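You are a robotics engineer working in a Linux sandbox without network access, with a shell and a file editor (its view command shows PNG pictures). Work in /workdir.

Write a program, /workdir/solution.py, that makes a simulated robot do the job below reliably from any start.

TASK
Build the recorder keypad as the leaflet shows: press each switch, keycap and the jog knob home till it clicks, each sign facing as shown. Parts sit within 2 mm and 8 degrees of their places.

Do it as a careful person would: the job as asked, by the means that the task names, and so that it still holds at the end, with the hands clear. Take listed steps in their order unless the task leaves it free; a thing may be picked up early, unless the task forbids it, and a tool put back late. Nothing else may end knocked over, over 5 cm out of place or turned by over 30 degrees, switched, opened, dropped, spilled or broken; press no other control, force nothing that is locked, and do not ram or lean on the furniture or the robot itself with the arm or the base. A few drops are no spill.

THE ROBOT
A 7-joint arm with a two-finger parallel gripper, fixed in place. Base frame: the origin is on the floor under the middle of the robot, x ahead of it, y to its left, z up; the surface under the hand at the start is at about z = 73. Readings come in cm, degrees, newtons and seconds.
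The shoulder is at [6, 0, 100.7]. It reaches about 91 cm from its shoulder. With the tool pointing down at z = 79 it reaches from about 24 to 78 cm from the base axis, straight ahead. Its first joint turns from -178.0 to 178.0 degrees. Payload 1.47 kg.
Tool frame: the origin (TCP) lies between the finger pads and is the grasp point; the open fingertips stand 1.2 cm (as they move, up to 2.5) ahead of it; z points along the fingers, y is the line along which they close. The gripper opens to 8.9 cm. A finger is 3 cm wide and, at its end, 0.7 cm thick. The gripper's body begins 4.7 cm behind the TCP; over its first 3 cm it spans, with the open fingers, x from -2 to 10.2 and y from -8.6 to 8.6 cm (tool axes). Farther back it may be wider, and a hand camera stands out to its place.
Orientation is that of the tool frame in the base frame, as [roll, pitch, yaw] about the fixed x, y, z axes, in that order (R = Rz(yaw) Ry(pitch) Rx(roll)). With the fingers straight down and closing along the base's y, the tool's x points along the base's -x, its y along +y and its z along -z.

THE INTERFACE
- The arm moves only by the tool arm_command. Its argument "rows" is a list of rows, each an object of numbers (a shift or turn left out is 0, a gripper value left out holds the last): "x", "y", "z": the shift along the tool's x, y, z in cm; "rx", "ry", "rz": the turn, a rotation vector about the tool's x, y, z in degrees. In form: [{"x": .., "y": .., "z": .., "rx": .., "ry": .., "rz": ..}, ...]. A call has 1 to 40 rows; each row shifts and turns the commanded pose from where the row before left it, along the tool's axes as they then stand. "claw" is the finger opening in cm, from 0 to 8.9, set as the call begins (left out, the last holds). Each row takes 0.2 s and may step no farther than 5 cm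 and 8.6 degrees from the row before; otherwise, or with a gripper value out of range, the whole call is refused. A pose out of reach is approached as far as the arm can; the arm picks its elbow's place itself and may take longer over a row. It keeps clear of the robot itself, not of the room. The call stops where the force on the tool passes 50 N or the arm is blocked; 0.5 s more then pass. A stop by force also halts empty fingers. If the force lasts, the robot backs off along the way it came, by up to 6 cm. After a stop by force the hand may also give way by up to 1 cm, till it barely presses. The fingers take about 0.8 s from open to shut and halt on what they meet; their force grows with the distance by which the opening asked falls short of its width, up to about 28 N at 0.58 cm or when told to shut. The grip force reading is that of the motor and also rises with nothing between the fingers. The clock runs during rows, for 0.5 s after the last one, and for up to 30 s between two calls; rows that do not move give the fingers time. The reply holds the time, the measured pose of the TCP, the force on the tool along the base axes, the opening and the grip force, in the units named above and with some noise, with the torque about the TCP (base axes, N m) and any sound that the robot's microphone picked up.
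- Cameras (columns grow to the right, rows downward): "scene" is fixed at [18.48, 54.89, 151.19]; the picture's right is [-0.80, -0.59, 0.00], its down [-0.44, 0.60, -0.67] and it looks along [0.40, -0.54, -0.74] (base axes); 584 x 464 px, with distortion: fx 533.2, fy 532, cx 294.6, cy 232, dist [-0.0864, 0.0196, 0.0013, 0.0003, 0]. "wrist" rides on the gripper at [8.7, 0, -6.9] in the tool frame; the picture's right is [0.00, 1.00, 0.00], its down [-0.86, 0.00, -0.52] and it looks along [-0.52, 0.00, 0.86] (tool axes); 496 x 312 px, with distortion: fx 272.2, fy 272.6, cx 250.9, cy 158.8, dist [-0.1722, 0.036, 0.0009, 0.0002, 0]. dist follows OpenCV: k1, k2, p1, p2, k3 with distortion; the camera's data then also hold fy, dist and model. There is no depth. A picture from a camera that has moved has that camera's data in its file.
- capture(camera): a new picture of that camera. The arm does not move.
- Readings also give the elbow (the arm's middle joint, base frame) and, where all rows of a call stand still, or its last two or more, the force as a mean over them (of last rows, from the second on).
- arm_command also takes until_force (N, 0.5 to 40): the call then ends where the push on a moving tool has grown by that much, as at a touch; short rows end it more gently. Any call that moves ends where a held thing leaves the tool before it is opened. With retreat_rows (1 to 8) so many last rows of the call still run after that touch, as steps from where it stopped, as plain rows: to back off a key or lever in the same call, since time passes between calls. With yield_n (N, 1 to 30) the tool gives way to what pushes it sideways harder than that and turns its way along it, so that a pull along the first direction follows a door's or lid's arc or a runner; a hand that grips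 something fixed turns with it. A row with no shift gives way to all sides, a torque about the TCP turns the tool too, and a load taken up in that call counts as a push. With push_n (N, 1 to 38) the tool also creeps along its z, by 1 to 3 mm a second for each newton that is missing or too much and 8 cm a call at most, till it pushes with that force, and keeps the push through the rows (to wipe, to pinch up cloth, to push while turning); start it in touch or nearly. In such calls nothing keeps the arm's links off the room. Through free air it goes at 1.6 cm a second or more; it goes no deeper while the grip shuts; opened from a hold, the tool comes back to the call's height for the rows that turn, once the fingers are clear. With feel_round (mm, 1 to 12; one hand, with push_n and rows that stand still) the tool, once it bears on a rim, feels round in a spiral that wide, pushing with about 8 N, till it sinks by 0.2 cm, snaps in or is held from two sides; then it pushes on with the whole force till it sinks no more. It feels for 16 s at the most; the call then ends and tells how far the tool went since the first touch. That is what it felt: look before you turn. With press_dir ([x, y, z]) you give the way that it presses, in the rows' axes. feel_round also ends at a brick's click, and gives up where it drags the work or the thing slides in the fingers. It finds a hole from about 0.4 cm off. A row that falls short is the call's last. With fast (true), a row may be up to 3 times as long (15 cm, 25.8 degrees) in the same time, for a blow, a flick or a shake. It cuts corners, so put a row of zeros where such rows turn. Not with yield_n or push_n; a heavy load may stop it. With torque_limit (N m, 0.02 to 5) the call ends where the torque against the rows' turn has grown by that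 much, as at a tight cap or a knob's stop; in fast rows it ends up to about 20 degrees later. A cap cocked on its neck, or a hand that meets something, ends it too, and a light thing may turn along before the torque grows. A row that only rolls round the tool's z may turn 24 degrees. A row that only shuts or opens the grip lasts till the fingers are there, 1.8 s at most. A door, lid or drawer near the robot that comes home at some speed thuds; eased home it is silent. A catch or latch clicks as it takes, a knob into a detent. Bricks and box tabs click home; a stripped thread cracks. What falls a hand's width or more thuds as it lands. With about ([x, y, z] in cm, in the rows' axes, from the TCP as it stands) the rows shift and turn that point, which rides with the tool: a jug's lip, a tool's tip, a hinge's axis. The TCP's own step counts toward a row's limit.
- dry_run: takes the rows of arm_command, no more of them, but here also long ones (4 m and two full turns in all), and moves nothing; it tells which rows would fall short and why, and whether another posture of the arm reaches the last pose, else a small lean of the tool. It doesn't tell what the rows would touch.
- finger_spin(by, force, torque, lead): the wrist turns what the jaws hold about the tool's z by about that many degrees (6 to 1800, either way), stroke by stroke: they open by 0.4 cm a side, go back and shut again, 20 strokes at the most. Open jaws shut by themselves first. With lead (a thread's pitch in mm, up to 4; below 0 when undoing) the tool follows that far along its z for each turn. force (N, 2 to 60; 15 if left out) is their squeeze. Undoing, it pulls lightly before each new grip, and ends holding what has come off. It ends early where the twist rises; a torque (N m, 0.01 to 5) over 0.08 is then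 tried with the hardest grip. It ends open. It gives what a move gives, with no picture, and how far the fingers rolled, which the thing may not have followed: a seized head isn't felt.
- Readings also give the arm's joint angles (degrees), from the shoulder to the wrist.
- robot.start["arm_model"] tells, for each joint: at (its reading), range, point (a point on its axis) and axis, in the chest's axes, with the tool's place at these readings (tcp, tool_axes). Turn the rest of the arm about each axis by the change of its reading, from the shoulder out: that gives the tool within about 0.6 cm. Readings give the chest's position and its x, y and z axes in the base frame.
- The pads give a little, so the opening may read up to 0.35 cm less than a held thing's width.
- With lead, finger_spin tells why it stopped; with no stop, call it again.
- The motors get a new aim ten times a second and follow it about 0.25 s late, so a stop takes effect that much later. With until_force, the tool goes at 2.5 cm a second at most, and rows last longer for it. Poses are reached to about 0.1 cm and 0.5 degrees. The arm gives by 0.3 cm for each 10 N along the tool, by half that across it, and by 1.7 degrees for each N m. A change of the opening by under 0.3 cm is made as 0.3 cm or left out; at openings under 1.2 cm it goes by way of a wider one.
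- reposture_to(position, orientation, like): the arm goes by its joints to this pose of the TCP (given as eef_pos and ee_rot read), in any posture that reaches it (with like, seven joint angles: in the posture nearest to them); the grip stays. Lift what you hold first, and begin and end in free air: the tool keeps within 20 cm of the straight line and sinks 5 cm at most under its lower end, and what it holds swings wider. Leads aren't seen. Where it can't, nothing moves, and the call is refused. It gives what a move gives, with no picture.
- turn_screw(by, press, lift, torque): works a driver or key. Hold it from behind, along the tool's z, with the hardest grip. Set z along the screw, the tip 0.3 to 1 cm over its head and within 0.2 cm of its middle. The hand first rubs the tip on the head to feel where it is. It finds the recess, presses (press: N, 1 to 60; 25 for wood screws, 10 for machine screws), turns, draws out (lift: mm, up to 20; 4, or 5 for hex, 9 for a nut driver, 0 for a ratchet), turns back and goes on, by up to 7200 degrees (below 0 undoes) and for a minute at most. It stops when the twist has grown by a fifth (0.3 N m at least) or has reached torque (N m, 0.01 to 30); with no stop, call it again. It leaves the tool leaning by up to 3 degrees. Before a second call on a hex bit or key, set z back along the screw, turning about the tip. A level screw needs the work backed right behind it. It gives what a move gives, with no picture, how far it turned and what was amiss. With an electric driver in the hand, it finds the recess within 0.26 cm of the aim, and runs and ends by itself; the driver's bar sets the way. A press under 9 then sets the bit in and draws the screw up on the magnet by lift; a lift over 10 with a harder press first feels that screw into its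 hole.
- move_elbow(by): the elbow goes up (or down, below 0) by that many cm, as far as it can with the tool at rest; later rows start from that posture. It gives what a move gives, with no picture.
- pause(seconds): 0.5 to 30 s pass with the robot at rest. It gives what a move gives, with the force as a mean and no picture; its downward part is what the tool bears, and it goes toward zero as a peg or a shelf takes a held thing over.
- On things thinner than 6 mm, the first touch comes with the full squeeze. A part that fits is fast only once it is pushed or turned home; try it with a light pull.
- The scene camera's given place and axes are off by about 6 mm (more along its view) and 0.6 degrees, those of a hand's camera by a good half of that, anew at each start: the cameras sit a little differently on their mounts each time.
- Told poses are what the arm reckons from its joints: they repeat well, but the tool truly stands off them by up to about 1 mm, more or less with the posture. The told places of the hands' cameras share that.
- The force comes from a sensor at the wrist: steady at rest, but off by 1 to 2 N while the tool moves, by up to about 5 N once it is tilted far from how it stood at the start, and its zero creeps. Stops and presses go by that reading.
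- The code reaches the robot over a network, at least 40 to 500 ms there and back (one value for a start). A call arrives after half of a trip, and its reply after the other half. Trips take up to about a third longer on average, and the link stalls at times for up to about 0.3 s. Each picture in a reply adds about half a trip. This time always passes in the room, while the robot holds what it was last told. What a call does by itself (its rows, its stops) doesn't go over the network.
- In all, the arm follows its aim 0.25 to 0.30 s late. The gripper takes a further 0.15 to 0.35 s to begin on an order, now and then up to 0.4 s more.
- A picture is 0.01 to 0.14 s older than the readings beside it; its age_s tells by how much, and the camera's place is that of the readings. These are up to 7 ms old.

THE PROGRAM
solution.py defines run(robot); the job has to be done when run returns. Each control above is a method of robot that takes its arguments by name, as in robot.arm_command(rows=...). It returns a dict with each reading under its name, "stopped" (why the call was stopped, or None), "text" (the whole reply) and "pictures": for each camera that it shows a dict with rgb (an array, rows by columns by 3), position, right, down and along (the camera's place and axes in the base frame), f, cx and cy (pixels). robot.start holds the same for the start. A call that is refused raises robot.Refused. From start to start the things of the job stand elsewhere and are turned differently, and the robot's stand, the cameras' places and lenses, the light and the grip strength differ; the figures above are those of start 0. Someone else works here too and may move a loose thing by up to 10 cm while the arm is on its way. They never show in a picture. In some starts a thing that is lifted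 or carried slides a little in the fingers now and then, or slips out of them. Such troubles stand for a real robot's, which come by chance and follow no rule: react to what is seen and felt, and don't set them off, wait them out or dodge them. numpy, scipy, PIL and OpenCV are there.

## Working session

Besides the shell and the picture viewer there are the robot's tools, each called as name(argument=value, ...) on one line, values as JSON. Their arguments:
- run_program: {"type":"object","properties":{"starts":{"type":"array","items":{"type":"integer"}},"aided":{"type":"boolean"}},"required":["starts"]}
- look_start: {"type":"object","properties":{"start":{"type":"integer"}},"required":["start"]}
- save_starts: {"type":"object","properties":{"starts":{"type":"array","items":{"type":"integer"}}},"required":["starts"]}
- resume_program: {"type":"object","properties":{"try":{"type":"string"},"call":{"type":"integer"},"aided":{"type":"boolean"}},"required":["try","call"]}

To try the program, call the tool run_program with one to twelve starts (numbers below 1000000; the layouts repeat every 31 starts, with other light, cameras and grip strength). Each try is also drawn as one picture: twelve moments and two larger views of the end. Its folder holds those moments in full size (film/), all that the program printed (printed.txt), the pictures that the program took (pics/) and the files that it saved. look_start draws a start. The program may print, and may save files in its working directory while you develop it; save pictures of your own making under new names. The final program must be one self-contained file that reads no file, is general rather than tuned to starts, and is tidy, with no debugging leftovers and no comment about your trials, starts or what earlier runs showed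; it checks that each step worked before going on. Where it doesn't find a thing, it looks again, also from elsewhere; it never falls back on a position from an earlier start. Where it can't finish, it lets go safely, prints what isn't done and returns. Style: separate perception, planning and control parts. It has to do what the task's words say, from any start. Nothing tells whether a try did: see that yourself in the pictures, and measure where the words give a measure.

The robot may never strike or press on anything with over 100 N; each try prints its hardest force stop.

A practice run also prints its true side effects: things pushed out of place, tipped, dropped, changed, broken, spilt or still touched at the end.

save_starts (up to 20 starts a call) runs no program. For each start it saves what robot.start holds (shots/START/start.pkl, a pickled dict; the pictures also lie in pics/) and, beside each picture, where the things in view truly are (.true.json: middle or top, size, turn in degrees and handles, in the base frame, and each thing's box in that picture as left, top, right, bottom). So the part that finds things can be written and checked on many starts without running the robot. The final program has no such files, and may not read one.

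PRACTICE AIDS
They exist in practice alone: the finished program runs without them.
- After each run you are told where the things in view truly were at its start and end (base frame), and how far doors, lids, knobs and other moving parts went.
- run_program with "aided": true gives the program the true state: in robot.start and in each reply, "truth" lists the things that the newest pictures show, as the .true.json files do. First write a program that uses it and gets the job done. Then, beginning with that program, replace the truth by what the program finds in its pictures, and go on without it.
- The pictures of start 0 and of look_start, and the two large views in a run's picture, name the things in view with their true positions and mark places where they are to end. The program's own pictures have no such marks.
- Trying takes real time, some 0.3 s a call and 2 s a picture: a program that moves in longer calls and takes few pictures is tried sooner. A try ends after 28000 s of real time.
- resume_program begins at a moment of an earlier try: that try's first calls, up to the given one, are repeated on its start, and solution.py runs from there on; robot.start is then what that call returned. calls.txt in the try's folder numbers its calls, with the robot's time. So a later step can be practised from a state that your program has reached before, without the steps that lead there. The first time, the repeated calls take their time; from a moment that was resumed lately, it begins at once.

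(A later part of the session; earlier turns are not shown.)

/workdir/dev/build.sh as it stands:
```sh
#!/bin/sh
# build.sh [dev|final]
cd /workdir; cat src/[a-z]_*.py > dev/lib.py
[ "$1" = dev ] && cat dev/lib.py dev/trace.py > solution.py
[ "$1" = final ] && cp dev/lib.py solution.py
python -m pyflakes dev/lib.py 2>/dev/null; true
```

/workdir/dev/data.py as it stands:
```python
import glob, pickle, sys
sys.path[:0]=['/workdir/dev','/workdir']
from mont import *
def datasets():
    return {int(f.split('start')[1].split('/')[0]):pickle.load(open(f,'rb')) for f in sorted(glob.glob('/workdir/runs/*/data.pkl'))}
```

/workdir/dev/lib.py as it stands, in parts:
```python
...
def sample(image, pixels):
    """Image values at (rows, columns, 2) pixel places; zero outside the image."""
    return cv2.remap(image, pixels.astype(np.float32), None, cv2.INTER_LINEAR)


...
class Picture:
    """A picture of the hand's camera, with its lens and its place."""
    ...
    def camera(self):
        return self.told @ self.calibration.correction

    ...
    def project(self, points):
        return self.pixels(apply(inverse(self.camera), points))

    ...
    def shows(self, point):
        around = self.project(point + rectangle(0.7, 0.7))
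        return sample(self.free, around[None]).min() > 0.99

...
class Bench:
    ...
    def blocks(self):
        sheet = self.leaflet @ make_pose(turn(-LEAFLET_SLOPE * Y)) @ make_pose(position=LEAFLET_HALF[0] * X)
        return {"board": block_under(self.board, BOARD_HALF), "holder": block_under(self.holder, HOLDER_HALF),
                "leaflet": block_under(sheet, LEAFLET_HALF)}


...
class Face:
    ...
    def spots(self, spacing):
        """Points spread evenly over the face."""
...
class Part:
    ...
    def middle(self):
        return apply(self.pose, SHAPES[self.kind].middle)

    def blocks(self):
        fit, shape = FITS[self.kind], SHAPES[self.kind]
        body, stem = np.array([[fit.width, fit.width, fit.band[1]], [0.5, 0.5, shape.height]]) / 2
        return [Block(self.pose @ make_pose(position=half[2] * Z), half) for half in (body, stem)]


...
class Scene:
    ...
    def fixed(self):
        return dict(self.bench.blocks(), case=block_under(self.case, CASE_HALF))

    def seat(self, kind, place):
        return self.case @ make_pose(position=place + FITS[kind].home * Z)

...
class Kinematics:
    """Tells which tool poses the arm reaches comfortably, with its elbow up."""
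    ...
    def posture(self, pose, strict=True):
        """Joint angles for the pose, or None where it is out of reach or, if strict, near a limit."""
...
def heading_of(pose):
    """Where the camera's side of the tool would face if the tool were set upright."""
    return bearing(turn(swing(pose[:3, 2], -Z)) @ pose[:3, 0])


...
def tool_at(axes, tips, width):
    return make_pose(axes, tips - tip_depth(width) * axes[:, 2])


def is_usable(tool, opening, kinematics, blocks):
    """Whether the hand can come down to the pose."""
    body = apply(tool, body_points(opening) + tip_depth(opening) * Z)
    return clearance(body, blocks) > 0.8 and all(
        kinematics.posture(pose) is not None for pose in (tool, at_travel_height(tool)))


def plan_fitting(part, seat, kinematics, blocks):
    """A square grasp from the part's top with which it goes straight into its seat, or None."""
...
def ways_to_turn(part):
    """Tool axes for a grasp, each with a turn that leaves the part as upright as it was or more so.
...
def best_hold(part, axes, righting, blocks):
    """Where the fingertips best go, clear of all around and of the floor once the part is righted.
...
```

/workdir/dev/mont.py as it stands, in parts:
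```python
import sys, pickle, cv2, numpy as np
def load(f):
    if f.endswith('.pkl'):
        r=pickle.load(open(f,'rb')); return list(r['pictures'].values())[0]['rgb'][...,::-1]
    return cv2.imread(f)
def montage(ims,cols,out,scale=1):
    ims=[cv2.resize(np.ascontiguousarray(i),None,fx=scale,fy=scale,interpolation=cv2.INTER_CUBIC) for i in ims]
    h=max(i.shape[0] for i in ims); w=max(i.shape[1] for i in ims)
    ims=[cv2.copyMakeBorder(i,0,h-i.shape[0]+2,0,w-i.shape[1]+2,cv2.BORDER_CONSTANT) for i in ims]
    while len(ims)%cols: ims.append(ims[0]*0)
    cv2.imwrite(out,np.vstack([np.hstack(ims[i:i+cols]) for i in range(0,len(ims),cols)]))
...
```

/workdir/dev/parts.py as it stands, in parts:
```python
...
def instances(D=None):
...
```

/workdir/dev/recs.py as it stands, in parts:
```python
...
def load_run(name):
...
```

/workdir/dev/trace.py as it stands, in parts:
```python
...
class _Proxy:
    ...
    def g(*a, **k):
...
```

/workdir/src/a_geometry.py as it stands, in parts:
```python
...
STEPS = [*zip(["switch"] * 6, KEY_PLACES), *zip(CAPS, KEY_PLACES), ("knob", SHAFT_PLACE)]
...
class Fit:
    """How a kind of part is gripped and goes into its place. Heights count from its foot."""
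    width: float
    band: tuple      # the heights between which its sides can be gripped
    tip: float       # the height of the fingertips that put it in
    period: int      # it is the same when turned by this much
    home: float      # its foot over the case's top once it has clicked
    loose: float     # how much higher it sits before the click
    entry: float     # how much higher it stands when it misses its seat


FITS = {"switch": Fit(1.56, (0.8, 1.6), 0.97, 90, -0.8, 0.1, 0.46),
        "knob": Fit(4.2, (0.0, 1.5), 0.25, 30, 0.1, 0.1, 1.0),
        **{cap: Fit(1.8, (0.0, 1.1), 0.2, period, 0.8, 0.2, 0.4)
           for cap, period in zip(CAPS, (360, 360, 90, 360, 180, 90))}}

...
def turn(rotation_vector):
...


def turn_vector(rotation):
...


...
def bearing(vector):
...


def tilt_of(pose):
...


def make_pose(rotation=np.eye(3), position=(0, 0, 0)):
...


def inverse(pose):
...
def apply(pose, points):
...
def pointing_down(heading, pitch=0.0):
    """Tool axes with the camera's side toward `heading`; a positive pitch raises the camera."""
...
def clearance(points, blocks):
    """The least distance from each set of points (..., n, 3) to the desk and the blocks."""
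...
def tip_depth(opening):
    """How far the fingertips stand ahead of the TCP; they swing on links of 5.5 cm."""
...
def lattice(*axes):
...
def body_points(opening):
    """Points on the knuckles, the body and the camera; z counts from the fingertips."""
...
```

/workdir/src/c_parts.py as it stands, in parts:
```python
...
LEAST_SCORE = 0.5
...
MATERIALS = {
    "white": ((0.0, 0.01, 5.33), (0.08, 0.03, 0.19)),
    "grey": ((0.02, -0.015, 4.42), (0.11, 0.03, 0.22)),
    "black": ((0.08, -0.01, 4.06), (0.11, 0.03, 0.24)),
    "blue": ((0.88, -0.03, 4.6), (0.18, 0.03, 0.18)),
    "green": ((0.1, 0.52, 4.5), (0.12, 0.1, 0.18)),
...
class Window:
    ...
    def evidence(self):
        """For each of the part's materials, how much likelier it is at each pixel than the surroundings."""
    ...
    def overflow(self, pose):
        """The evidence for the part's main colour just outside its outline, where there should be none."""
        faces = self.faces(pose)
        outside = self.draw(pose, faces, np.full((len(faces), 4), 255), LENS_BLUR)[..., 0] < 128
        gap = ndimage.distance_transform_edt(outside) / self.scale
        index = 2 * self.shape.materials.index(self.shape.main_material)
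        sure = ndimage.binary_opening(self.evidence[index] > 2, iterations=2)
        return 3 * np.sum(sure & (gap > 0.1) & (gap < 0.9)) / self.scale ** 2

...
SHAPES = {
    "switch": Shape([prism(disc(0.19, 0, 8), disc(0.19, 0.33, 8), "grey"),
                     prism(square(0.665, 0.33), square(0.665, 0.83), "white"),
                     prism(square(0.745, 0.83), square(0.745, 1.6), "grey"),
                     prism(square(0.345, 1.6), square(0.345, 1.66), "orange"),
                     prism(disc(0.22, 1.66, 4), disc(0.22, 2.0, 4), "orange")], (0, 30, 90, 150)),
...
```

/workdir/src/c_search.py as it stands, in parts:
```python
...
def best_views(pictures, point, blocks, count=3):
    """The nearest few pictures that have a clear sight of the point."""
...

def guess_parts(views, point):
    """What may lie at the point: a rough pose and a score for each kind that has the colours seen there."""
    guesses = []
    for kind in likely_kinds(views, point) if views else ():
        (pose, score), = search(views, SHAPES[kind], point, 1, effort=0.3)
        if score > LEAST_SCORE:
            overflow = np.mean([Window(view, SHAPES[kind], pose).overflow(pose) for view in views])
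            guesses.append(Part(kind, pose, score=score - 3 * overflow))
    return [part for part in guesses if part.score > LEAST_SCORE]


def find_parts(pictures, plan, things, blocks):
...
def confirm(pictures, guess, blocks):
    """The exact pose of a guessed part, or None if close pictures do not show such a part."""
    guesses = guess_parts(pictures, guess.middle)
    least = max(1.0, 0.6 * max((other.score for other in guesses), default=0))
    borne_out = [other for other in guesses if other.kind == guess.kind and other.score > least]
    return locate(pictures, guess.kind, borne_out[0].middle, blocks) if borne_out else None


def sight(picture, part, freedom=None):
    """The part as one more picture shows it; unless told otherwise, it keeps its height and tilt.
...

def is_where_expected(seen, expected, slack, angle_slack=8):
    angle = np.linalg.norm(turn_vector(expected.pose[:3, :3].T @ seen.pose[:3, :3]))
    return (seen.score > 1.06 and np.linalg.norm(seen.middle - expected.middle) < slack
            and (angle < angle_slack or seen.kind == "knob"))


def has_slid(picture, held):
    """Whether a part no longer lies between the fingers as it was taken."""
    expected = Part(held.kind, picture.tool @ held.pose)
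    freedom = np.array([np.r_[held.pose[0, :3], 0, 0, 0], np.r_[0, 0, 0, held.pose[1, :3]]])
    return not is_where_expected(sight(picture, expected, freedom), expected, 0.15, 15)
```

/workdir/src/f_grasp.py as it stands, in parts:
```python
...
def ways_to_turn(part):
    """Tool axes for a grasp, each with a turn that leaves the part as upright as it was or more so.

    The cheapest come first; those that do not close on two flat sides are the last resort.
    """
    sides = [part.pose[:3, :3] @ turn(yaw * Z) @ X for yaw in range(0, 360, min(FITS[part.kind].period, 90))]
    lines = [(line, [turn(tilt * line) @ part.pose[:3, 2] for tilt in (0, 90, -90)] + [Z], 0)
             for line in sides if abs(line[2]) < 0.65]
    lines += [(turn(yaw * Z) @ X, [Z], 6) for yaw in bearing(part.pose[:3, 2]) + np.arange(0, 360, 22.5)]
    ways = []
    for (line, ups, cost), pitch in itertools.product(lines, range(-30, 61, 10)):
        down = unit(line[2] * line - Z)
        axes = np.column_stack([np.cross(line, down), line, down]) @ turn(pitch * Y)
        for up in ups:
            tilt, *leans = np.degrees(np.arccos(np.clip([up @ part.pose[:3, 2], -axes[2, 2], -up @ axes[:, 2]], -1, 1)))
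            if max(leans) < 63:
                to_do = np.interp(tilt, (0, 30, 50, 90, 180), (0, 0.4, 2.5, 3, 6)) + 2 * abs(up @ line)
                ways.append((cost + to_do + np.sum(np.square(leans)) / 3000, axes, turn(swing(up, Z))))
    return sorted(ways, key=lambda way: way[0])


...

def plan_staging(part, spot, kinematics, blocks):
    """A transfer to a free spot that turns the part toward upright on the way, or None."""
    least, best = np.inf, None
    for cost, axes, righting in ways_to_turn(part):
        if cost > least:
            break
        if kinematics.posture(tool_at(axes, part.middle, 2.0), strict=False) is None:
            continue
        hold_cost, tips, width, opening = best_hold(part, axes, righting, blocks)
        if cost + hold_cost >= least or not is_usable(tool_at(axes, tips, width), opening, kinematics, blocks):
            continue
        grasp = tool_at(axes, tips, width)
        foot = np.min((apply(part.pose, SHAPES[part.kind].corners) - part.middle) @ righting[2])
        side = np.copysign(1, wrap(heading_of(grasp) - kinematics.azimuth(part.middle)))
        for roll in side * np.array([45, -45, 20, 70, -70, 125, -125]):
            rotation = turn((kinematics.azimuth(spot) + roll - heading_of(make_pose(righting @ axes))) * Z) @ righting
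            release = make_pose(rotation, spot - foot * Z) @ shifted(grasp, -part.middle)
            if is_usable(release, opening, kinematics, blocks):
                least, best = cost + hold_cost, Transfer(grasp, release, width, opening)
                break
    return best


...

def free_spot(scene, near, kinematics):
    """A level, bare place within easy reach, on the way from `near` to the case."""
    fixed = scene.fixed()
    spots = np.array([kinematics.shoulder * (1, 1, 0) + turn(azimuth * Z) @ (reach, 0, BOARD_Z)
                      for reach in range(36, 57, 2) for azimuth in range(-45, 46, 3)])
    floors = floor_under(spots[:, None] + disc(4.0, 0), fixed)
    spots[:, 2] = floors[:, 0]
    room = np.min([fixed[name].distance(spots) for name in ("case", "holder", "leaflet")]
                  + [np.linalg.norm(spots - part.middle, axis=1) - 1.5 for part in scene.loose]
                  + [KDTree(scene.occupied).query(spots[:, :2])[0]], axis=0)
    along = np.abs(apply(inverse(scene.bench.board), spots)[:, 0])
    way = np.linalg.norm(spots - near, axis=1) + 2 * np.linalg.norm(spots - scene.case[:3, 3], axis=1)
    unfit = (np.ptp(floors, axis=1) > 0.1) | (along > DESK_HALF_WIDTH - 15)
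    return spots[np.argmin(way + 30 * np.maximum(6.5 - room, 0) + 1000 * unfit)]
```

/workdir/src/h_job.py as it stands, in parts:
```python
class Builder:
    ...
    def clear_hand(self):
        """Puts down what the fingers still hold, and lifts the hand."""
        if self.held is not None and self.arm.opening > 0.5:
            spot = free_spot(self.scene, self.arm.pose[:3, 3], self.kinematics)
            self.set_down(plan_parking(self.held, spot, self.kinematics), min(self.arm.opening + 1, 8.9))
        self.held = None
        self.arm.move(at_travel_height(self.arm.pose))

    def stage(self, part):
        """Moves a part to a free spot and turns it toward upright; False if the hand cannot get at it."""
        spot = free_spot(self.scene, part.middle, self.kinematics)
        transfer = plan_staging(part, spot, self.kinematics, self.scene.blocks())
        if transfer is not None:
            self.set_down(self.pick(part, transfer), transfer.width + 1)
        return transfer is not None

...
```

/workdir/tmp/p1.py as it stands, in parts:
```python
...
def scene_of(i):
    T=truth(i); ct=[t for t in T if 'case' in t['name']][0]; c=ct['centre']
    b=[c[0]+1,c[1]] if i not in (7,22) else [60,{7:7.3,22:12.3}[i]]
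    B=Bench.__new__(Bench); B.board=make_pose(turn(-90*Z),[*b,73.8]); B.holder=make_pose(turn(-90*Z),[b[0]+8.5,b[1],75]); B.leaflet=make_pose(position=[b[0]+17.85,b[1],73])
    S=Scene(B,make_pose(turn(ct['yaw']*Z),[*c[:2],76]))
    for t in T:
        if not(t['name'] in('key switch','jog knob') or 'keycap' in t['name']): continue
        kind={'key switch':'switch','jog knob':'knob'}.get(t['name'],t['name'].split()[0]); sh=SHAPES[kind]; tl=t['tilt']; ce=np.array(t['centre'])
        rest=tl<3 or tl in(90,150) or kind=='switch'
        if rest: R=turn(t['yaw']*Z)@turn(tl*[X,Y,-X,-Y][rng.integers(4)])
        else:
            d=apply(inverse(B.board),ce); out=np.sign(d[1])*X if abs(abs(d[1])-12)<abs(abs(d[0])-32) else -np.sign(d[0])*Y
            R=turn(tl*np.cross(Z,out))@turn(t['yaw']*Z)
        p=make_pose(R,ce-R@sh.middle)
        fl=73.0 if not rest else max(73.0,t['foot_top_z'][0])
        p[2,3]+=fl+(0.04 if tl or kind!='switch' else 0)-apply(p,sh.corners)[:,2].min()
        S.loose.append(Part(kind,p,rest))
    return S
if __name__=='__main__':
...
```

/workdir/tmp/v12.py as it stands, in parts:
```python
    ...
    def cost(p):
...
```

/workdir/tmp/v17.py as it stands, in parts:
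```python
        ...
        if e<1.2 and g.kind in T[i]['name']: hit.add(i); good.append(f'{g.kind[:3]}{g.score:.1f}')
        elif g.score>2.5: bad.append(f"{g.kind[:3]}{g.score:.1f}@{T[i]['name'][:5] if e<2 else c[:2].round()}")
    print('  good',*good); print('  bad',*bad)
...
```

```bash
cd /workdir; python - <<'E'
p='/workdir/src/a_geometry.py'; s=open(p).read()
s=s.replace('''    entry: float     # how much higher it stands when it misses its seat
''','''    entry: float     # how much higher it stands when it misses its seat
    settles: int     # let go at up to this tilt, it comes to stand upright
''')
s=s.replace("-0.8, 0.1, 0.46),","-0.8, 0.1, 0.46, 0),").replace("0.1, 0.1, 1.0),","0.1, 0.1, 1.0, 35),").replace("0.8, 0.2, 0.4)\n","0.8, 0.2, 0.4, 30)\n")
open(p,'w').write(s)
p='/workdir/src/f_grasp.py'; s=open(p).read()
s=s.replace('''    sides = [part.pose[:3, :3] @ turn(yaw * Z) @ X for yaw in range(0, 360, min(FITS[part.kind].period, 90))]
    lines = [(line, [turn(tilt * line) @ part.pose[:3, 2] for tilt in (0, 90, -90)] + [Z], 0)
''','''    fit = FITS[part.kind]
    sides = [part.pose[:3, :3] @ turn(yaw * Z) @ X for yaw in range(0, 360, min(fit.period, 90))]
    tilts = sorted({0, fit.settles, -fit.settles, 90, -90})
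    lines = [(line, [turn(tilt * line) @ part.pose[:3, 2] for tilt in tilts] + [Z], 0)
''')
s=s.replace("@ X, [Z], 6) for yaw","@ X, [Z], 8) for yaw")
s=s.replace("to_do = np.interp(tilt, (0, 30, 50, 90, 180), (0, 0.4, 2.5, 3, 6)) + 2 * abs(up @ line)",
"to_do = tilt / 75 + 5 * (tilt > 1.5 * fit.settles + 4) + 3 * (tilt > 100) + 2 * abs(up @ line)")
open(p,'w').write(s)
E
sh dev/build.sh; time python tmp/p1.py 2>&1 | sed -e 's/ [0-9]s)/)/g' -e 's/[a-z]*(T0>0\/l[0-9]*) //g' | cut -c1-260
```

```text
0: swi(T90>90/l20B T90>0/l30) 
1: whi(T32>30/l14) kno(T21>0/l20) 
2: 
3: swi(T150>150/l10 T150>90/l10 T90>0/l60) 
4: swi(T90>90/l0 T90>0/l30) swi(T90>90/l20 T90>90/l0 T90>90/l0 T90>90/l0 T90>90/l0) swi(T90>90/l0 T90>0/l30) 
5: swi(T90>90/l0 T90>0/l30) red(T90>30/l0) 
6: swi(T90>90/l0n T90>0/l60) yel(T23>0/l27) kno(T15>0/l10) 
7: swi(T90>90/l10 T90>0/l60) whi(T0 FAIL[67.9   1.2  74.36]4s) 
8: red(T32>30/l1) 
9: swi(T90>90/l0 T90>0/l60) bla(T24>0/l15) 
10: swi(T90>90/l0 T90>90/l0 T90>90/l0 T90>90/l0 T90>90/l0) kno(T13>0/l10) 
11: swi(T150>90/l10 T90>0/l30) swi(T150>150/l10 T150>90/l10 T90>0/l30) whi(T41>30/l14) 
12: swi(T90>90/l0 T90>0/l60) blu(T90>30/l0) 
13: swi(T90>90/l0 T90>0/l30) whi(T23>0/l13) 
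14: 
15: whi(T31>30/l14) 
16: 
17: swi(T30>0/l36n) swi(T150>150/l20 T150>90/l10 T90>0/l60) whi(T32>30/l15) 
18: swi(T90>90/l20 T90>0/l30) bla(T38>0/l26) 
19: blu(T28>0/l15) bla(T90>30/l0) 
20: swi(T150>90/l20 T90>0/l30) blu(T40>30/l21) 
21: swi(T90>90/l10 T90>0/l30) swi(T150>90/l60 T90>0/l30) swi(T150>150/l20 T150>90/l10 T90>0/l30) swi(T90>90/l10 T90>0/l30) 
22: swi(T150>90/l10 T90>90/l0 T90>90/l0 T90>90/l0 T90>90/l0) kno(T13>0/l10) 
23: swi(T150>150/l20 T150>90/l10 T90>0/l30) 
24: 
25: red(T36>30/l15) 
26: swi(T90>90/l10 T90>90/l0 T90>0/l30) 
27: 
28: swi(T90>90/l0 T90>0/l60) swi(T90>90/l10n T90>90/l0 T90>90/l0 T90>90/l0 T90>90/l0) swi(T90>90/l0 T90>0/l60) gre(T38>30/l13) 
29: 
30: swi(T90>90/l0B T90>90/l0 T90>0/l30) bla(T30>0/l24) 
151
real	2m4.023s
user	1m52.541s
sys	0m11.648s
```

```bash
cd /workdir; cat > tmp/p3.py <<'E'
import sys; sys.path[:0]=['/workdir/dev','/workdir/tmp']
from parts import *
for st in (4,10,22):
  kin=Kinematics(pickle.load(open(f'shots/{st}/start.pkl','rb'))); print(st,kin.shoulder)
  for pitch in (60,-30):
    for reach in (32,36,40,44,48,52,56):
        p=kin.shoulder*(1,1,0)+[reach,0,73.8]; s=''
        for roll in range(-180,180,10):
            ax=pointing_down(roll,pitch); t=tool_at(ax,p+[0,0,0.5 if pitch==60 else 0],1.56)
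            body = apply(t, body_points(2.5) + tip_depth(2.5) * Z)
            s+= '#' if is_usable(t,2.5,kin,[]) else 'b' if clearance(body,[])<=.8 else 'h' if kin.posture(t) is not None else '.'
        print(pitch,reach,s)
E
python tmp/p3.py
```

```text
4 [  6.     0.01 100.71]
60 32 ....................................
60 36 ......#####...............#####.....
60 40 .....#######.............#######....
60 44 ....#########...........#########...
60 48 ....##########.........##########...
60 52 ......#########.......#########.....
60 56 .......#########.....#########......
-30 32 ..hhh###########################hhh.
-30 36 ...###############################..
-30 40 ...###############################..
-30 44 ...###############################..
-30 48 ...###############################..
-30 52 ...###############################..
-30 56 ...###############################..
10 [  6.     0.02 100.71]
60 32 ....................................
60 36 ......#####...............#####.....
60 40 .....#######.............#######....
60 44 ....#########...........#########...
60 48 ....##########.........##########...
60 52 ......#########.......#########.....
60 56 .......#########.....#########......
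-30 32 ..hhh###########################hhh.
-30 36 ...###############################..
-30 40 ...###############################..
-30 44 ...###############################..
-30 48 ...###############################..
-30 52 ...###############################..
-30 56 ...###############################..
22 [  5.99   0.02 100.7 ]
60 32 ....................................
60 36 ......#####...............#####.....
60 40 .....#######.............#######....
60 44 ....#########...........#########...
60 48 ....##########.........##########...
60 52 ......#########.......#########.....
60 56 .......#########.....#########......
-30 32 ..hhh###########################hhh.
-30 36 ...###############################..
-30 40 ...###############################..
-30 44 ...###############################..
-30 48 ...###############################..
-30 52 ...###############################..
-30 56 ...###############################..
```

```bash
cd /workdir; python - <<'E'
p='/workdir/src/f_grasp.py'; s=open(p).read()
s=s.replace("def plan_staging(part, spot, kinematics, blocks):\n    \"\"\"A transfer to a free spot that","def plan_staging(part, spots, kinematics, blocks):\n    \"\"\"A transfer to one of the free spots that")
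s=s.replace("        for roll in side * np.array([45, -45, 20, 70, -70, 125, -125]):","        for spot, roll in itertools.product(spots, side * np.array([60, 90, -60, -90, 20, 120, -120])):")
s=s.replace('''def free_spot(scene, near, kinematics):
    """A level, bare place within easy reach, on the way from `near` to the case."""''','''def free_spots(scene, near, kinematics):
    """A few level, bare places within easy reach, at best on the way from `near` to the case."""''')
s=s.replace("for reach in range(36, 57, 2) for azimuth in range(-45, 46, 3)","for reach in range(36, 57, 2) for azimuth in range(-48, 49, 3)")
s=s.replace('''    return spots[np.argmin(way + 30 * np.maximum(6.5 - room, 0) + 1000 * unfit)]
''','''    cost = way + 30 * np.maximum(6.5 - room, 0) + 1000 * unfit
    chosen = [spots[cost.argmin()]]
    for index in np.argsort(cost):
        if room[index] > 3.5 and not unfit[index] and np.linalg.norm(chosen - spots[index], axis=1).min() > 7:
            chosen.append(spots[index])
    return chosen[:5]
''')
open(p,'w').write(s)
p='/workdir/src/h_job.py'; s=open(p).read()
s=s.replace("spot = free_spot(self.scene, self.arm.pose[:3, 3], self.kinematics)","spot = free_spots(self.scene, self.arm.pose[:3, 3], self.kinematics)[0]")
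s=s.replace('''        spot = free_spot(self.scene, part.middle, self.kinematics)
        transfer = plan_staging(part, spot,''','''        spots = free_spots(self.scene, part.middle, self.kinematics)
        transfer = plan_staging(part, spots,''')
open(p,'w').write(s)
E
sed -i 's/free_spot(/free_spots(/' tmp/p1.py; sed -i 's/^    return S$/    S.occupied=np.zeros((1,2)); return S/' tmp/p1.py
sh dev/build.sh; time python tmp/p1.py 2>&1 | sed -e 's/ [0-5]s)/)/g' -e 's/[a-z]*(T[0-4]*[0-9]>3*0\/l[0-9]*) //g' | grep '(' | cut -c1-260
```

```text
0: swi(T90>90/l20B T90>0/l30 7s) 
3: swi(T150>150/l10 T150>90/l10 T90>0/l60) 
4: swi(T90>0/l50) swi(T90>90/l20 T90>0/l30) swi(T90>0/l50) 
5: swi(T90>90/l0 T90>0/l30) red(T90>30/l0) 
6: swi(T90>90/l0n T90>0/l60) 
7: swi(T90>90/l10 T90>0/l60) whi(T0 FAIL[67.9   1.2  74.36]4s) 
9: swi(T90>90/l0 T90>0/l60) 
10: swi(T90>90/l0 T90>0/l30) 
11: swi(T150>90/l10 T90>0/l60) swi(T150>150/l10 T150>90/l10 T90>0/l30) 
12: swi(T90>90/l0 T90>0/l60) blu(T90>30/l0) 
13: swi(T90>90/l0 T90>0/l30) 
17: swi(T30>0/l36n) swi(T150>150/l20 T150>90/l10 T90>0/l60) 
18: swi(T90>90/l20 T90>0/l30) 
19: bla(T90>30/l0) 
20: swi(T150>90/l20 T90>0/l30) 
21: swi(T90>90/l10 T90>0/l30) swi(T150>90/l60 T90>0/l30) swi(T150>150/l20 T150>90/l10 T90>0/l60) swi(T90>90/l10 T90>0/l30) 
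22: swi(T150>90/l10 T90>0/l30) 
23: swi(T150>150/l20 T150>90/l10 T90>0/l60) 
26: swi(T90>0/l50) 
28: swi(T90>90/l0 T90>0/l60) swi(T90>90/l10n T90>90/l0 T90>90/l0 T90>90/l0 T90>90/l0) swi(T90>90/l0 T90>0/l60) 
30: swi(T90>90/l0B T90>90/l0 T90>0/l30) 
real	1m55.439s
user	1m47.407s
sys	0m8.199s
```

```bash
cd /workdir; cat > tmp/p4.py <<'E'
import sys; sys.path[:0]=['/workdir/dev','/workdir/tmp']
i=int(sys.argv.pop(1))
from p1 import *
S=scene_of(i); kin=Kinematics(pickle.load(open(f'shots/{i}/start.pkl','rb')))
print(S.case[:3,3],bearing(S.case[:3,0]),[(p.kind[:3],p.middle[:2].round(1).tolist()) for p in S.loose])
for kind,place in STEPS:
    p=[p for p in S.loose if p.kind==kind][0]; S.loose.remove(p)
    for k in range(4):
        tr=plan_fitting(p,S.seat(kind,place),kin,S.blocks())
        if tr: break
        sp=free_spots(S,p.middle,kin)
        tr=plan_staging(p,sp,kin,S.blocks())
        if not tr or k>=2:
            print('spots',np.round(sp).tolist())
            for c,ax,r in ways_to_turn(p)[:14]:
                h=best_hold(p,ax,r,S.blocks())
                print(f'  {c:.2f} h{heading_of(make_pose(ax)):.0f} l{180-tilt_of(ax):.0f} T{tilt_of(make_pose(r)@p.pose):.0f}',h[0],h[0]<99 and is_usable(tool_at(ax,h[1],h[2]),h[3],kin,S.blocks()))
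            break
        q=tr.release@inverse(tr.grasp)@p.pose
        print(kind,p.middle,f'T{tilt_of(p.pose):.0f} b{bearing(p.pose[:3,2]):.0f} > T{tilt_of(q):.0f}')
        p=Part(kind,q,True)
    S.steps_done+=1
E
python tmp/p4.py 28; python tmp/p4.py 7
```

```text
[59.  12.3 76. ] -89.99999999999999 [('swi', [71.1, 28.2]), ('swi', [74.9, 29.8]), ('swi', [74.3, 11.7]), ('swi', [74.1, 22.8]), ('swi', [75.0, -7.1]), ('swi', [71.7, 2.6]), ('whi', [68.1, -8.4]), ('blu', [49.3, 38.5]), ('bla', [54.2, 35.3]), ('gre', [48.6, -20.3]), ('yel', [62.5, 31.9]), ('red', [58.4, -14.0]), ('kno', [44.4, 30.2])]
switch [74.9 29.8 74. ] T0 b0 > T0
switch [74.3  11.7  73.79] T90 b174 > T90
switch [59.71 -5.66 74.55] T90 b54 > T0
switch [74.1  22.8  73.79] T90 b77 > T90
switch [43.35 14.32 73.75] T90 b141 > T0
switch [75.   -7.1  73.79] T90 b-92 > T90
switch [59.71 -5.66 74.55] T90 b-126 > T0
switch [71.7  2.6 74.8] T0 b0 > T0
green [ 48.6  -20.3   74.12] T38 b-90 > T30
green [53.75 -5.03 74.67] T30 b-126 > T0
[53.   2.7 76. ] 180.0 [('swi', [61.2, 9.4]), ('swi', [75.1, 26.7]), ('swi', [75.3, 11.7]), ('swi', [74.5, 20.0]), ('swi', [73.9, -0.9]), ('swi', [68.1, -4.6]), ('whi', [67.9, 1.2]), ('blu', [50.0, 41.1]), ('bla', [45.5, 43.1]), ('gre', [54.7, -11.9]), ('yel', [65.5, 32.0]), ('red', [63.4, -10.3]), ('kno', [62.6, 41.2])]
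switch [75.1 26.7 74. ] T0 b0 > T0
switch [74.5  20.   73.79] T90 b68 > T90
switch [56.22 13.46 74.55] T90 b135 > T0
switch [68.1 -4.6 74.8] T0 b0 > T0
spots [[56.0, 13.0, 74.0], [43.0, -8.0, 73.0], [43.0, 14.0, 73.0], [53.0, 21.0, 74.0], [58.0, -20.0, 74.0]]
  0.00 h-99 l0 T0 inf False
  0.00 h-99 l0 T0 inf False
  0.00 h-9 l0 T0 inf False
  0.00 h-9 l0 T0 inf False
  0.00 h81 l0 T0 inf False
  0.00 h81 l0 T0 inf False
  0.00 h171 l0 T0 inf False
  0.00 h171 l0 T0 inf False
  0.07 h-99 l10 T0 inf False
  0.07 h-99 l10 T0 inf False
  0.07 h-99 l10 T0 inf False
  0.07 h-99 l10 T0 inf False
  0.07 h-9 l10 T0 inf False
  0.07 h-9 l10 T0 inf False
```

```bash
cd /workdir; python dev/mont.py 2 1.3 shots/7/pics/*scene.png shots/22/pics/*scene.png; sed -i 's/^print(S.case.*$//; s/^        print(kind,p.middle,f/        k and print(kind,p.middle,f/' tmp/p4.py; for s in 1 2 3; do python tmp/p4.py 28 $s; done
```

```text
switch [43.35 14.32 73.75] T90 b-39 > T90
spots [[43.0, 14.0, 73.0], [44.0, 6.0, 73.0], [41.0, 23.0, 73.0], [44.0, -2.0, 73.0], [54.0, -5.0, 74.0]]
  1.37 h141 l40 T0 2.0556662614386445 True
  1.37 h141 l50 T0 1.769090909090909 True
  1.50 h-39 l30 T0 1.605194805194805 False
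  1.50 h141 l30 T0 1.605194805194805 True
  1.50 h141 l60 T0 1.443508494957297 False
  6.20 h-39 l0 T90 2.2204460492503132e-17 True
  6.20 h141 l0 T90 2.2204460492503132e-17 True
  6.20 h-39 l0 T90 2.2204460492503132e-17 True
  6.20 h141 l0 T90 2.2204460492503132e-17 True
  6.27 h-39 l10 T90 0.04435029214245343 True
  6.27 h-39 l10 T90 0.04435029214245339 True
  6.27 h141 l10 T90 0.04435029214245343 True
  6.27 h141 l10 T90 0.04435029214245339 True
  6.27 h-39 l10 T90 0.04435029214245343 True
switch [59.71 -5.66 74.55] T90 b-126 > T0
green [53.75 -5.03 74.67] T30 b-126 > T0
switch [59.71 -5.66 74.55] T90 b-126 > T0
switch [43.35 14.32 73.75] T90 b141 > T0
switch [59.71 -5.66 74.55] T90 b-126 > T0
green [53.75 -5.03 74.67] T30 b-126 > T0
switch [59.71 -5.66 74.55] T90 b-126 > T0
switch [43.35 14.32 73.75] T90 b-99 > T0
switch [59.71 -5.66 74.55] T90 b-126 > T0
green [53.75 -5.03 74.67] T30 b-126 > T0
```

View /workdir/tmp/m.png

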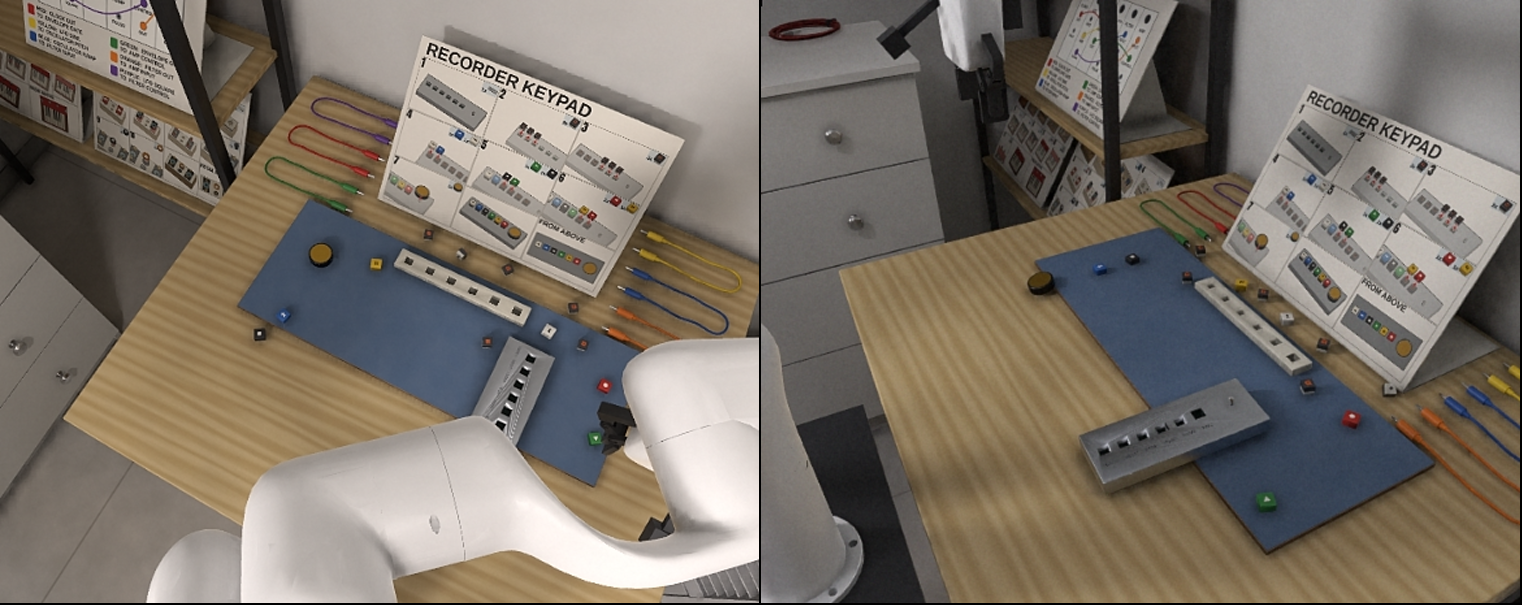

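```bash
cd /workdir; python - <<'E'
p='/workdir/src/f_grasp.py'; s=open(p).read()
s=s.replace("[60, 90, -60, -90, 20, 120, -120]","[85, -85, 55, -55, 20, 115, -115]")
s=s.replace("+ [KDTree(scene.occupied).query(spots[:, :2])[0]], axis=0)","+ [KDTree(scene.occupied).query(spots[:, :2])[0], np.linalg.norm(spots - near, axis=1) + 2],\n                  axis=0)")
open(p,'w').write(s)
p='/workdir/src/c_search.py'; s=open(p).read()
s=s.replace('''def is_where_expected(seen, expected, slack, angle_slack=8):
    angle = np.linalg.norm(turn_vector(expected.pose[:3, :3].T @ seen.pose[:3, :3]))
    return (seen.score > 1.06 and np.linalg.norm(seen.middle - expected.middle) < slack
            and (angle < angle_slack or seen.kind == "knob"))
''','''def is_near(seen, expected, slack, angle_slack):
    angle = np.linalg.norm(turn_vector(expected.pose[:3, :3].T @ seen.pose[:3, :3]))
    return np.linalg.norm(seen.middle - expected.middle) < slack and (angle < angle_slack or seen.kind == "knob")


def is_where_expected(seen, expected, slack):
    return seen.score > 1.06 and is_near(seen, expected, slack, 8)
''')
s=s.replace("return not is_where_expected(sight(picture, expected, freedom), expected, 0.15, 15)","return not is_near(sight(picture, expected, freedom), expected, 0.18, 15)")
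open(p,'w').write(s)
E
sed -i 's/{7:7.3,22:12.3}\[i\]\]/17.3] if i==7 else [65,12.3]/' tmp/p1.py
cat > tmp/v25.py <<'E'
import sys; sys.path[:0]=['/workdir/dev']
from recs import *
start,rec,kept,caps=load_run('016')
k=[k for k in kept if k['name']=='take_stock'][1]; S=k['scene']; B=S.fixed(); ims=[]
for pt in ([85,-19,73.7],[45,2.6,73.7]):
    pt=np.array(pt); V=best_views(k['pics'],pt,B); G=guess_parts(V,pt); print(len(V),[(g.kind,g.middle,g.score) for g in G])
    for v in V:
        c=v.project(pt).round().astype(int); im=cv2.copyMakeBorder((v.rgb*(.5+.5*v.free[...,None])).astype(np.uint8),50,50,50,50,0)[c[1]:c[1]+100,c[0]:c[0]+100]; ims.append(im[...,::-1])
montage(ims,6,'tmp/m.png',2.5)
E
sh dev/build.sh dev; python tmp/v25.py
```

```text
2 [('blue', array([ 85.37, -19.38,  73.96]), np.float64(3.7358514528262923))]
3 [('switch', array([45.21,  2.49, 73.32]), np.float64(1.0121204471287595)), ('blue', array([44.93,  2.5 , 73.66]), np.float64(5.7477183121488915))]
```

View /workdir/tmp/m.png

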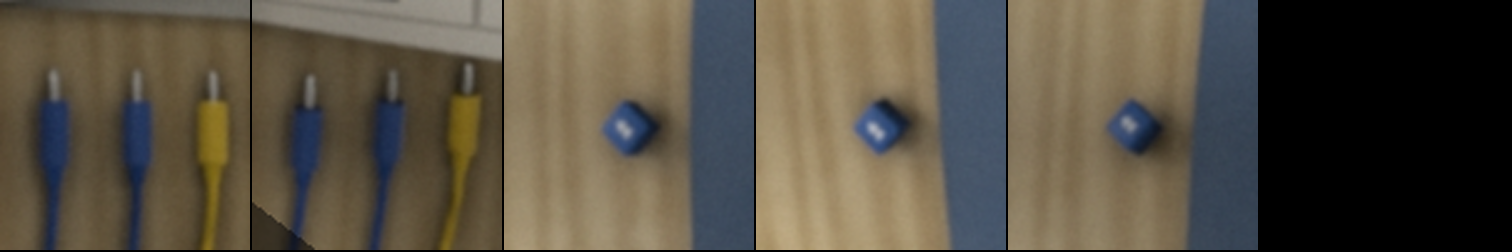

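```bash
cd /workdir; python - <<'E'
p='/workdir/src/c_parts.py'; s=open(p).read()
s=s.replace('''        index = 2 * self.shape.materials.index(self.shape.main_material)
        sure = ndimage.binary_opening(self.evidence[index] > 2, iterations=2)
''','''        lit, shaded = self.evidence[2 * self.shape.materials.index(self.shape.main_material):][:2]
        is_coloured = np.linalg.norm(MATERIALS[self.shape.main_material][0][:2]) > 0.3
        sure = ndimage.binary_opening((lit > 2) | (shaded > 2) & is_coloured, iterations=2)
''')
open(p,'w').write(s)
E
sh dev/build.sh dev; python tmp/v25.py; sed -i 's/elif g.score>2.5/elif g.score>2.5 or g.kind not in("switch","black","white") and e>2/' tmp/v17.py; python tmp/v17.py
```

```text
2 [('blue', array([ 85.37, -19.38,  73.96]), np.float64(3.4769259386705955))]
3 [('switch', array([45.21,  2.49, 73.32]), np.float64(1.0121204471287595)), ('blue', array([44.93,  2.5 , 73.66]), np.float64(5.7477183121488915))]
17 35 4.5
  good kno28.4 bla9.4 whi9.3 yel8.9 gre8.9 red8.9 blu8.7 swi6.2 swi5.6 swi5.0 swi5.0 swi4.8 swi4.0
  bad swi6.8@black whi5.1@key s swi4.7@white gre4.5@[73. 39.] gre4.1@[77. 39.] bla3.8@key s bla3.8@key s red3.4@[86. 39.] blu3.3@[ 85. -14.] red2.7@[81. 39.] blu2.6@[ 81. -15.] bla2.5@key s kno1.3@[ 73. -15.]
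  missed []
19 25 3.2
  good kno30.8 whi9.9 yel9.1 red8.6 gre8.4 swi6.2 swi5.5 swi4.9 swi4.4 swi4.1 swi4.0
  bad swi5.0@white blu4.4@[ 81. -24.] bla4.4@key s bla4.3@key s blu3.6@[ 86. -24.] bla3.5@key s bla2.8@key s yel1.1@[ 90. -38.] kno0.6@[ 90. -38.]
  missed [('blue keycap', [46.8, 27.7, 73.9]), ('black keycap', [46.6, 23.4, 73.9])]
37 35 5.3
  good kno11.2 kno10.9 whi10.7 gre9.9 yel9.6 blu9.2 bla9.1 red8.2 swi5.5 swi5.3 swi4.5 swi4.5 swi4.4 swi4.2
  bad swi6.7@black swi6.6@white gre5.2@[73. 44.] red4.3@[86. 44.] blu4.3@[82. -9.] gre4.2@[77. 44.] yel4.1@jog k bla3.7@key s red3.7@[82. 44.] bla3.6@key s bla3.5@key s whi3.0@key s swi3.0@jog k blu2.1@[86. -9.]
  missed []
42 35 4.8
  good kno31.9 gre9.6 red9.2 bla9.1 yel8.7 blu8.1 whi7.9 swi5.0 swi4.4 swi4.4 swi4.3 swi4.3 swi3.1
  bad swi6.6@black whi5.5@key s red5.2@[82. 39.] swi4.9@white gre3.7@[77. 39.] bla3.7@key s red3.5@[86. 39.] whi3.5@key s gre3.5@[73. 39.] kno3.5@[ 91. -15.] bla3.4@key s blu3.4@[ 81. -14.] bla3.3@key s bla3.1@key s blu2.9@[ 86. -14.] yel1.1@[ 90. -15.] yel0.9@[ 89. -14.]
  missed []
43 32 4.4
  good kno15.3 whi10.8 red8.8 yel8.8 bla8.7 gre8.3 blu6.1 swi5.3 swi5.1 swi4.7 swi4.6 swi4.1 swi3.7
  bad swi6.4@black swi5.3@white blu4.2@[ 86. -44.] blu4.0@[ 81. -44.] gre4.0@[77.  9.] bla3.7@key s red3.7@[85.  9.] bla3.5@key s red3.4@[81.  9.] bla3.1@key s whi2.8@key s gre2.7@[73.  9.] yel2.7@[ 90. -44.] kno1.7@[ 90. -44.]
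  missed []
46 35 3.2
  good kno10.5 whi10.2 blu9.7 bla9.6 gre9.5 yel9.5 red9.0 swi5.8 swi5.4 swi5.2 swi4.8 swi4.7 swi4.6
  bad swi6.9@black swi6.1@white gre4.9@[78. 39.] gre4.4@[82. 39.] bla4.2@key s bla3.7@key s blu3.6@[ 86. -14.] bla3.5@key s red3.4@[91. 39.] bla3.2@key s bla3.0@key s blu2.9@[ 91. -14.] red2.9@[86. 39.] kno2.7@[ 78. -15.]
  missed []
48 35 4.4
  good kno29.6 bla9.6 yel9.0 gre9.0 red9.0 whi8.9 blu8.6 swi5.9 swi5.2 swi5.1 swi5.0 swi4.5 swi3.6
  bad swi6.8@black whi5.6@key s swi4.4@white bla3.8@key s gre3.5@[77. 39.] bla3.5@key s red3.5@[86. 39.] red3.4@[81. 38.] bla2.8@key s blu2.6@[ 86. -14.] blu2.5@[ 82. -14.] gre2.4@[73. 39.] kno2.3@[ 73. -15.]
  missed []
52 35 4.7
  good kno27.8 whi10.7 gre9.9 bla9.3 red9.1 blu9.0 yel8.9 swi6.5 swi5.2 swi5.0 swi4.9 swi4.8 swi3.8
  bad swi6.8@black swi5.7@white gre5.3@[73. 39.] whi5.3@key s bla4.5@key s gre4.3@[77. 39.] whi4.2@key s bla4.0@key s whi3.4@key s blu3.4@[ 86. -14.] red3.3@[85. 39.] red3.1@[82. 39.] blu1.7@[ 82. -14.] kno1.4@[ 73. -15.]
  missed []
53 34 4.4
  good kno11.0 whi10.6 gre10.1 yel9.5 bla9.3 blu9.2 red9.1 swi6.0 swi5.7 swi4.9 swi4.8 swi4.4 swi3.3
  bad swi6.6@black gre5.3@[73. 38.] swi5.3@white red4.3@[86. 39.] red3.7@[82. 39.] bla3.6@key s bla3.6@key s gre3.3@[78. 39.] blu3.0@[ 85. -14.] whi2.9@key s blu2.3@[ 81. -14.] kno0.7@[ 73. -15.]
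  missed []
61 27 3.1
  good kno20.1 whi10.6 yel10.0 gre9.7 blu9.5 red9.0 swi5.5 swi5.1 swi4.9 swi4.7 swi4.4 swi3.8
  bad swi6.5@white bla5.0@key s bla4.5@key s bla4.5@key s blu3.6@[ 82. -24.] blu3.4@[ 86. -24.] bla2.8@key s yel1.8@[ 90. -31.]
  missed [('black keycap', [47.5, 21.2, 74.1])]
```

```bash
cd /workdir; python - <<'E'
p='/workdir/src/c_parts.py'; s=open(p).read()
s=s.replace('''        lit, shaded = self.evidence[2 * self.shape.materials.index(self.shape.main_material):][:2]
        is_coloured = np.linalg.norm(MATERIALS[self.shape.main_material][0][:2]) > 0.3
        sure = ndimage.binary_opening((lit > 2) | (shaded > 2) & is_coloured, iterations=2)
''','''        index = 2 * self.shape.materials.index(self.shape.main_material)
        sure = ndimage.binary_opening(self.evidence[index] > 2, iterations=2)
''')
open(p,'w').write(s)
p='/workdir/src/c_search.py'; s=open(p).read()
s=s.replace('''def guess_parts(views, point):''','''def has_lead(view, part):
    """Whether a strong colour runs on well beyond the supposed part, as it does from a patch plug."""
    radius, steps = SHAPES[part.kind].radius, np.arange(-4.5, 4.51, 0.1)
    flat = lattice(steps, steps, [0]).reshape(len(steps), len(steps), 3)
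    pixels = view.project(part.middle + flat)
    colour, away = sample(view.tones, pixels)[..., :2] * (1, 2.5), np.linalg.norm(flat, axis=-1)
    around = colour[(away > radius + 0.5) & (sample(view.free, pixels) > 0.99)]
    own = np.median(colour[away < 0.7], axis=0)
    contrast = np.percentile(np.linalg.norm(around - own, axis=-1), 22)
    labels, _ = ndimage.label(np.linalg.norm(colour - own, axis=-1) < 0.5 * contrast, np.ones((3, 3)))
    joined = (labels > 0) & np.isin(labels, labels[away < 0.7])
    return np.linalg.norm(own) > 0.5 and contrast > 0.4 and np.any(away[joined] > radius + 1.6)


def guess_parts(views, point):''')
s=s.replace('''    return [part for part in guesses if part.score > LEAST_SCORE]
''','''    return [part for part in guesses
            if part.score > LEAST_SCORE and np.mean([has_lead(view, part) for view in views]) < 0.5]
''')
open(p,'w').write(s)
E
sh dev/build.sh dev; python tmp/v25.py; sed -i 's/elif g.score>2.5 or g.kind not in("switch","black","white") and e>2/elif e>2/' tmp/v17.py; python tmp/v17.py | grep -v good
cat > tmp/v26.py <<'E'
import sys; sys.path[:0]=['/workdir/dev']
from parts import *
R={}
for I in instances():
    G=guess_parts(I['pics'],np.array(I['t']['centre'])); g=[x.score for x in G if x.kind==I['kind']]
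    R.setdefault(I['kind'],[]).append((round(float(g[0]),1) if g else 0,I['start'],I['t']['tilt'],round(float(max([x.score for x in G if x.kind!=I['kind']],default=0)),1)))
for k,v in R.items(): print(k,sorted(v)[:5])
E
python tmp/v26.py
```

```text
2 []
3 [('switch', array([45.21,  2.49, 73.32]), np.float64(1.0121204471287595)), ('blue', array([44.93,  2.5 , 73.66]), np.float64(5.7477183121488915))]
17 28 5.3
  bad
  missed []
19 21 3.9
  bad kno0.6@[ 90. -38.]
  missed [('blue keycap', [46.8, 27.7, 73.9]), ('black keycap', [46.6, 23.4, 73.9])]
37 29 6.1
  bad
  missed []
42 27 5.8
  bad kno3.5@[ 91. -15.]
  missed []
43 25 5.9
  bad kno1.7@[ 90. -44.]
  missed []
46 27 4.0
  bad kno2.7@[ 78. -15.]
  missed []
48 27 5.5
  bad
  missed []
52 28 5.9
  bad
  missed []
53 27 6.0
  bad
  missed []
61 24 4.1
  bad
  missed [('black keycap', [47.5, 21.2, 74.1])]
green [(9.4, 19, 0, 0.6), (9.5, 17, 0, 0.6), (9.5, 43, 0, 0.6), (9.9, 61, 0, 0.7), (10.0, 46, 0, 0.6)]
switch [(3.0, 17, 0, 1.2), (3.6, 48, 0, 1.9), (3.6, 48, 150, 1.2), (3.8, 37, 0, 0.6), (3.8, 53, 150, 0.0)]
black [(6.5, 19, 90, 4.4), (9.4, 61, 30, 6.5), (9.8, 17, 0, 6.9), (10.4, 53, 0, 7.1), (10.5, 48, 0, 7.1)]
blue [(6.4, 43, 90, 0.0), (8.2, 19, 28, 0.7), (9.3, 42, 0, 0.0), (9.7, 52, 0, 0.0), (9.9, 46, 0, 0.0)]
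white [(9.1, 42, 41, 6.0), (9.9, 46, 31, 5.6), (9.9, 48, 32, 5.4), (10.1, 53, 0, 5.4), (10.5, 43, 0, 5.4)]
yellow [(9.0, 37, 23, 0.0)]
knob [(18.6, 37, 15, 2.0), (26.5, 53, 13, 0.0)]
```

```bash
cd /workdir; python - <<'E'
p='/workdir/src/c_search.py'; s=open(p).read()
s=s.replace("    least = max(1.0, 0.6 * max((other.score for other in guesses), default=0))","    least = max([0.5 * SHAPES[guess.kind].radius ** 3] + [0.6 * other.score for other in guesses])")
open(p,'w').write(s)
E
sh dev/build.sh dev; cat > tmp/v27.py <<'E'
import sys; sys.path[:0]=['/workdir/dev']
from parts import *
D=datasets(); S=pickle.load(open('tmp/scenes.pkl','rb'))
print({k:round(s.radius,2) for k,s in SHAPES.items()})
for k,pt in ((19,[46.8,27.7,73.9]),(19,[46.6,23.4,73.9]),(61,[47.5,21.2,74.1])):
    Ps=[Picture(p['pic'],p['tool'],p['w'],S[k][0]) for p in D[k]['pics'] if p['tag']=='survey']
    print(S[k][2].board[:3,3],[(p.camera[:3,3].round().tolist(),p.project(np.array(pt)).round().tolist()) for p in Ps if p.shows(np.array(pt))], [p.camera[1,3].round() for p in Ps])
E
python tmp/v27.py
```

```text
{'switch': np.float64(1.21), 'white': np.float64(1.31), 'blue': np.float64(1.31), 'black': np.float64(1.31), 'green': np.float64(1.31), 'yellow': np.float64(1.31), 'red': np.float64(1.31), 'knob': np.float64(2.21)}
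[59.95  2.29 73.8 ] [] [np.float64(14.0), np.float64(3.0), np.float64(-10.0), np.float64(-21.0), np.float64(-34.0)]
[59.95  2.29 73.8 ] [] [np.float64(14.0), np.float64(3.0), np.float64(-10.0), np.float64(-21.0), np.float64(-34.0)]
[60.09  2.33 73.8 ] [] [np.float64(15.0), np.float64(3.0), np.float64(-9.0), np.float64(-21.0), np.float64(-33.0)]
```

run_program(starts=[0], aided=true)

```text
start 0: the program ran to its end; ended at 535 s after 338 calls; force stops 0; side effects: none; picture: runs/018_start0/film.png
truly, at the start (base frame, cm): keypad case middle [59.0, 7.3, 75.4], turned -90.0 degrees; key switch middle [73.4, 27.3, 74.0], turned -91.0 degrees; key switch middle [64.6, -1.7, 74.6], turned -170.0 degrees; key switch middle [67.6, -7.1, 74.8], turned -164.0 degrees; key switch middle [71.9, 20.9, 74.8], turned 24.0 degrees; key switch middle [71.1, -9.5, 74.8], turned 121.0 degrees; key switch middle [60.9, -5.8, 74.8], turned -1.0 degrees; white keycap middle [62.9, -10.1, 74.3], turned -83.0 degrees; blue keycap middle [45.1, 2.6, 73.5], turned 137.0 degrees; black keycap middle [44.0, 21.2, 73.5], turned 167.0 degrees; green keycap middle [51.2, -31.0, 73.5], turned 56.0 degrees; yellow keycap middle [64.4, 26.1, 74.3], turned -145.0 degrees; red keycap middle [57.2, -12.4, 74.3], turned -17.0 degrees; jog knob middle [48.6, 30.8, 74.5], turned -19.0 degrees; orange patch plug middle [73.2, -18.9, 73.6], turned 180.0 degrees; orange patch lead middle [75.3, -28.9, 73.3]
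truly, at the end (base frame, cm): keypad case middle [59.0, 7.3, 75.4], turned -90.0 degrees; key switch middle [59.6, 15.9, 76.2], turned -90.0 degrees; key switch middle [59.6, 6.3, 76.2], turned -90.0 degrees; key switch middle [59.6, 8.7, 76.2], turned -90.0 degrees; key switch middle [59.6, 11.1, 76.2], turned 90.0 degrees; key switch middle [59.6, 13.5, 76.2], turned -180.0 degrees; key switch middle [62.7, -5.1, 74.6], turned 24.0 degrees; white keycap middle [62.9, -10.1, 74.3], turned -83.0 degrees; blue keycap middle [45.1, 2.6, 73.5], turned 137.0 degrees; black keycap middle [44.0, 21.2, 73.5], turned 167.0 degrees; green keycap middle [51.2, -31.0, 73.5], turned 56.0 degrees; yellow keycap middle [64.4, 26.1, 74.3], turned -145.0 degrees; red keycap middle [57.2, -12.4, 74.3], turned -17.0 degrees; jog knob middle [48.6, 30.8, 74.5], turned -19.0 degrees; blue work board middle [60.0, 7.3, 73.4], turned -90.0 degrees; switch holder middle [68.5, 7.3, 74.4], turned -90.0 degrees
switch 5: the fingers met something on their way down; looking again
switch 6: the fingers met something on their way down; looking again
switch 6: the fingers met something on their way down; looking again
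```

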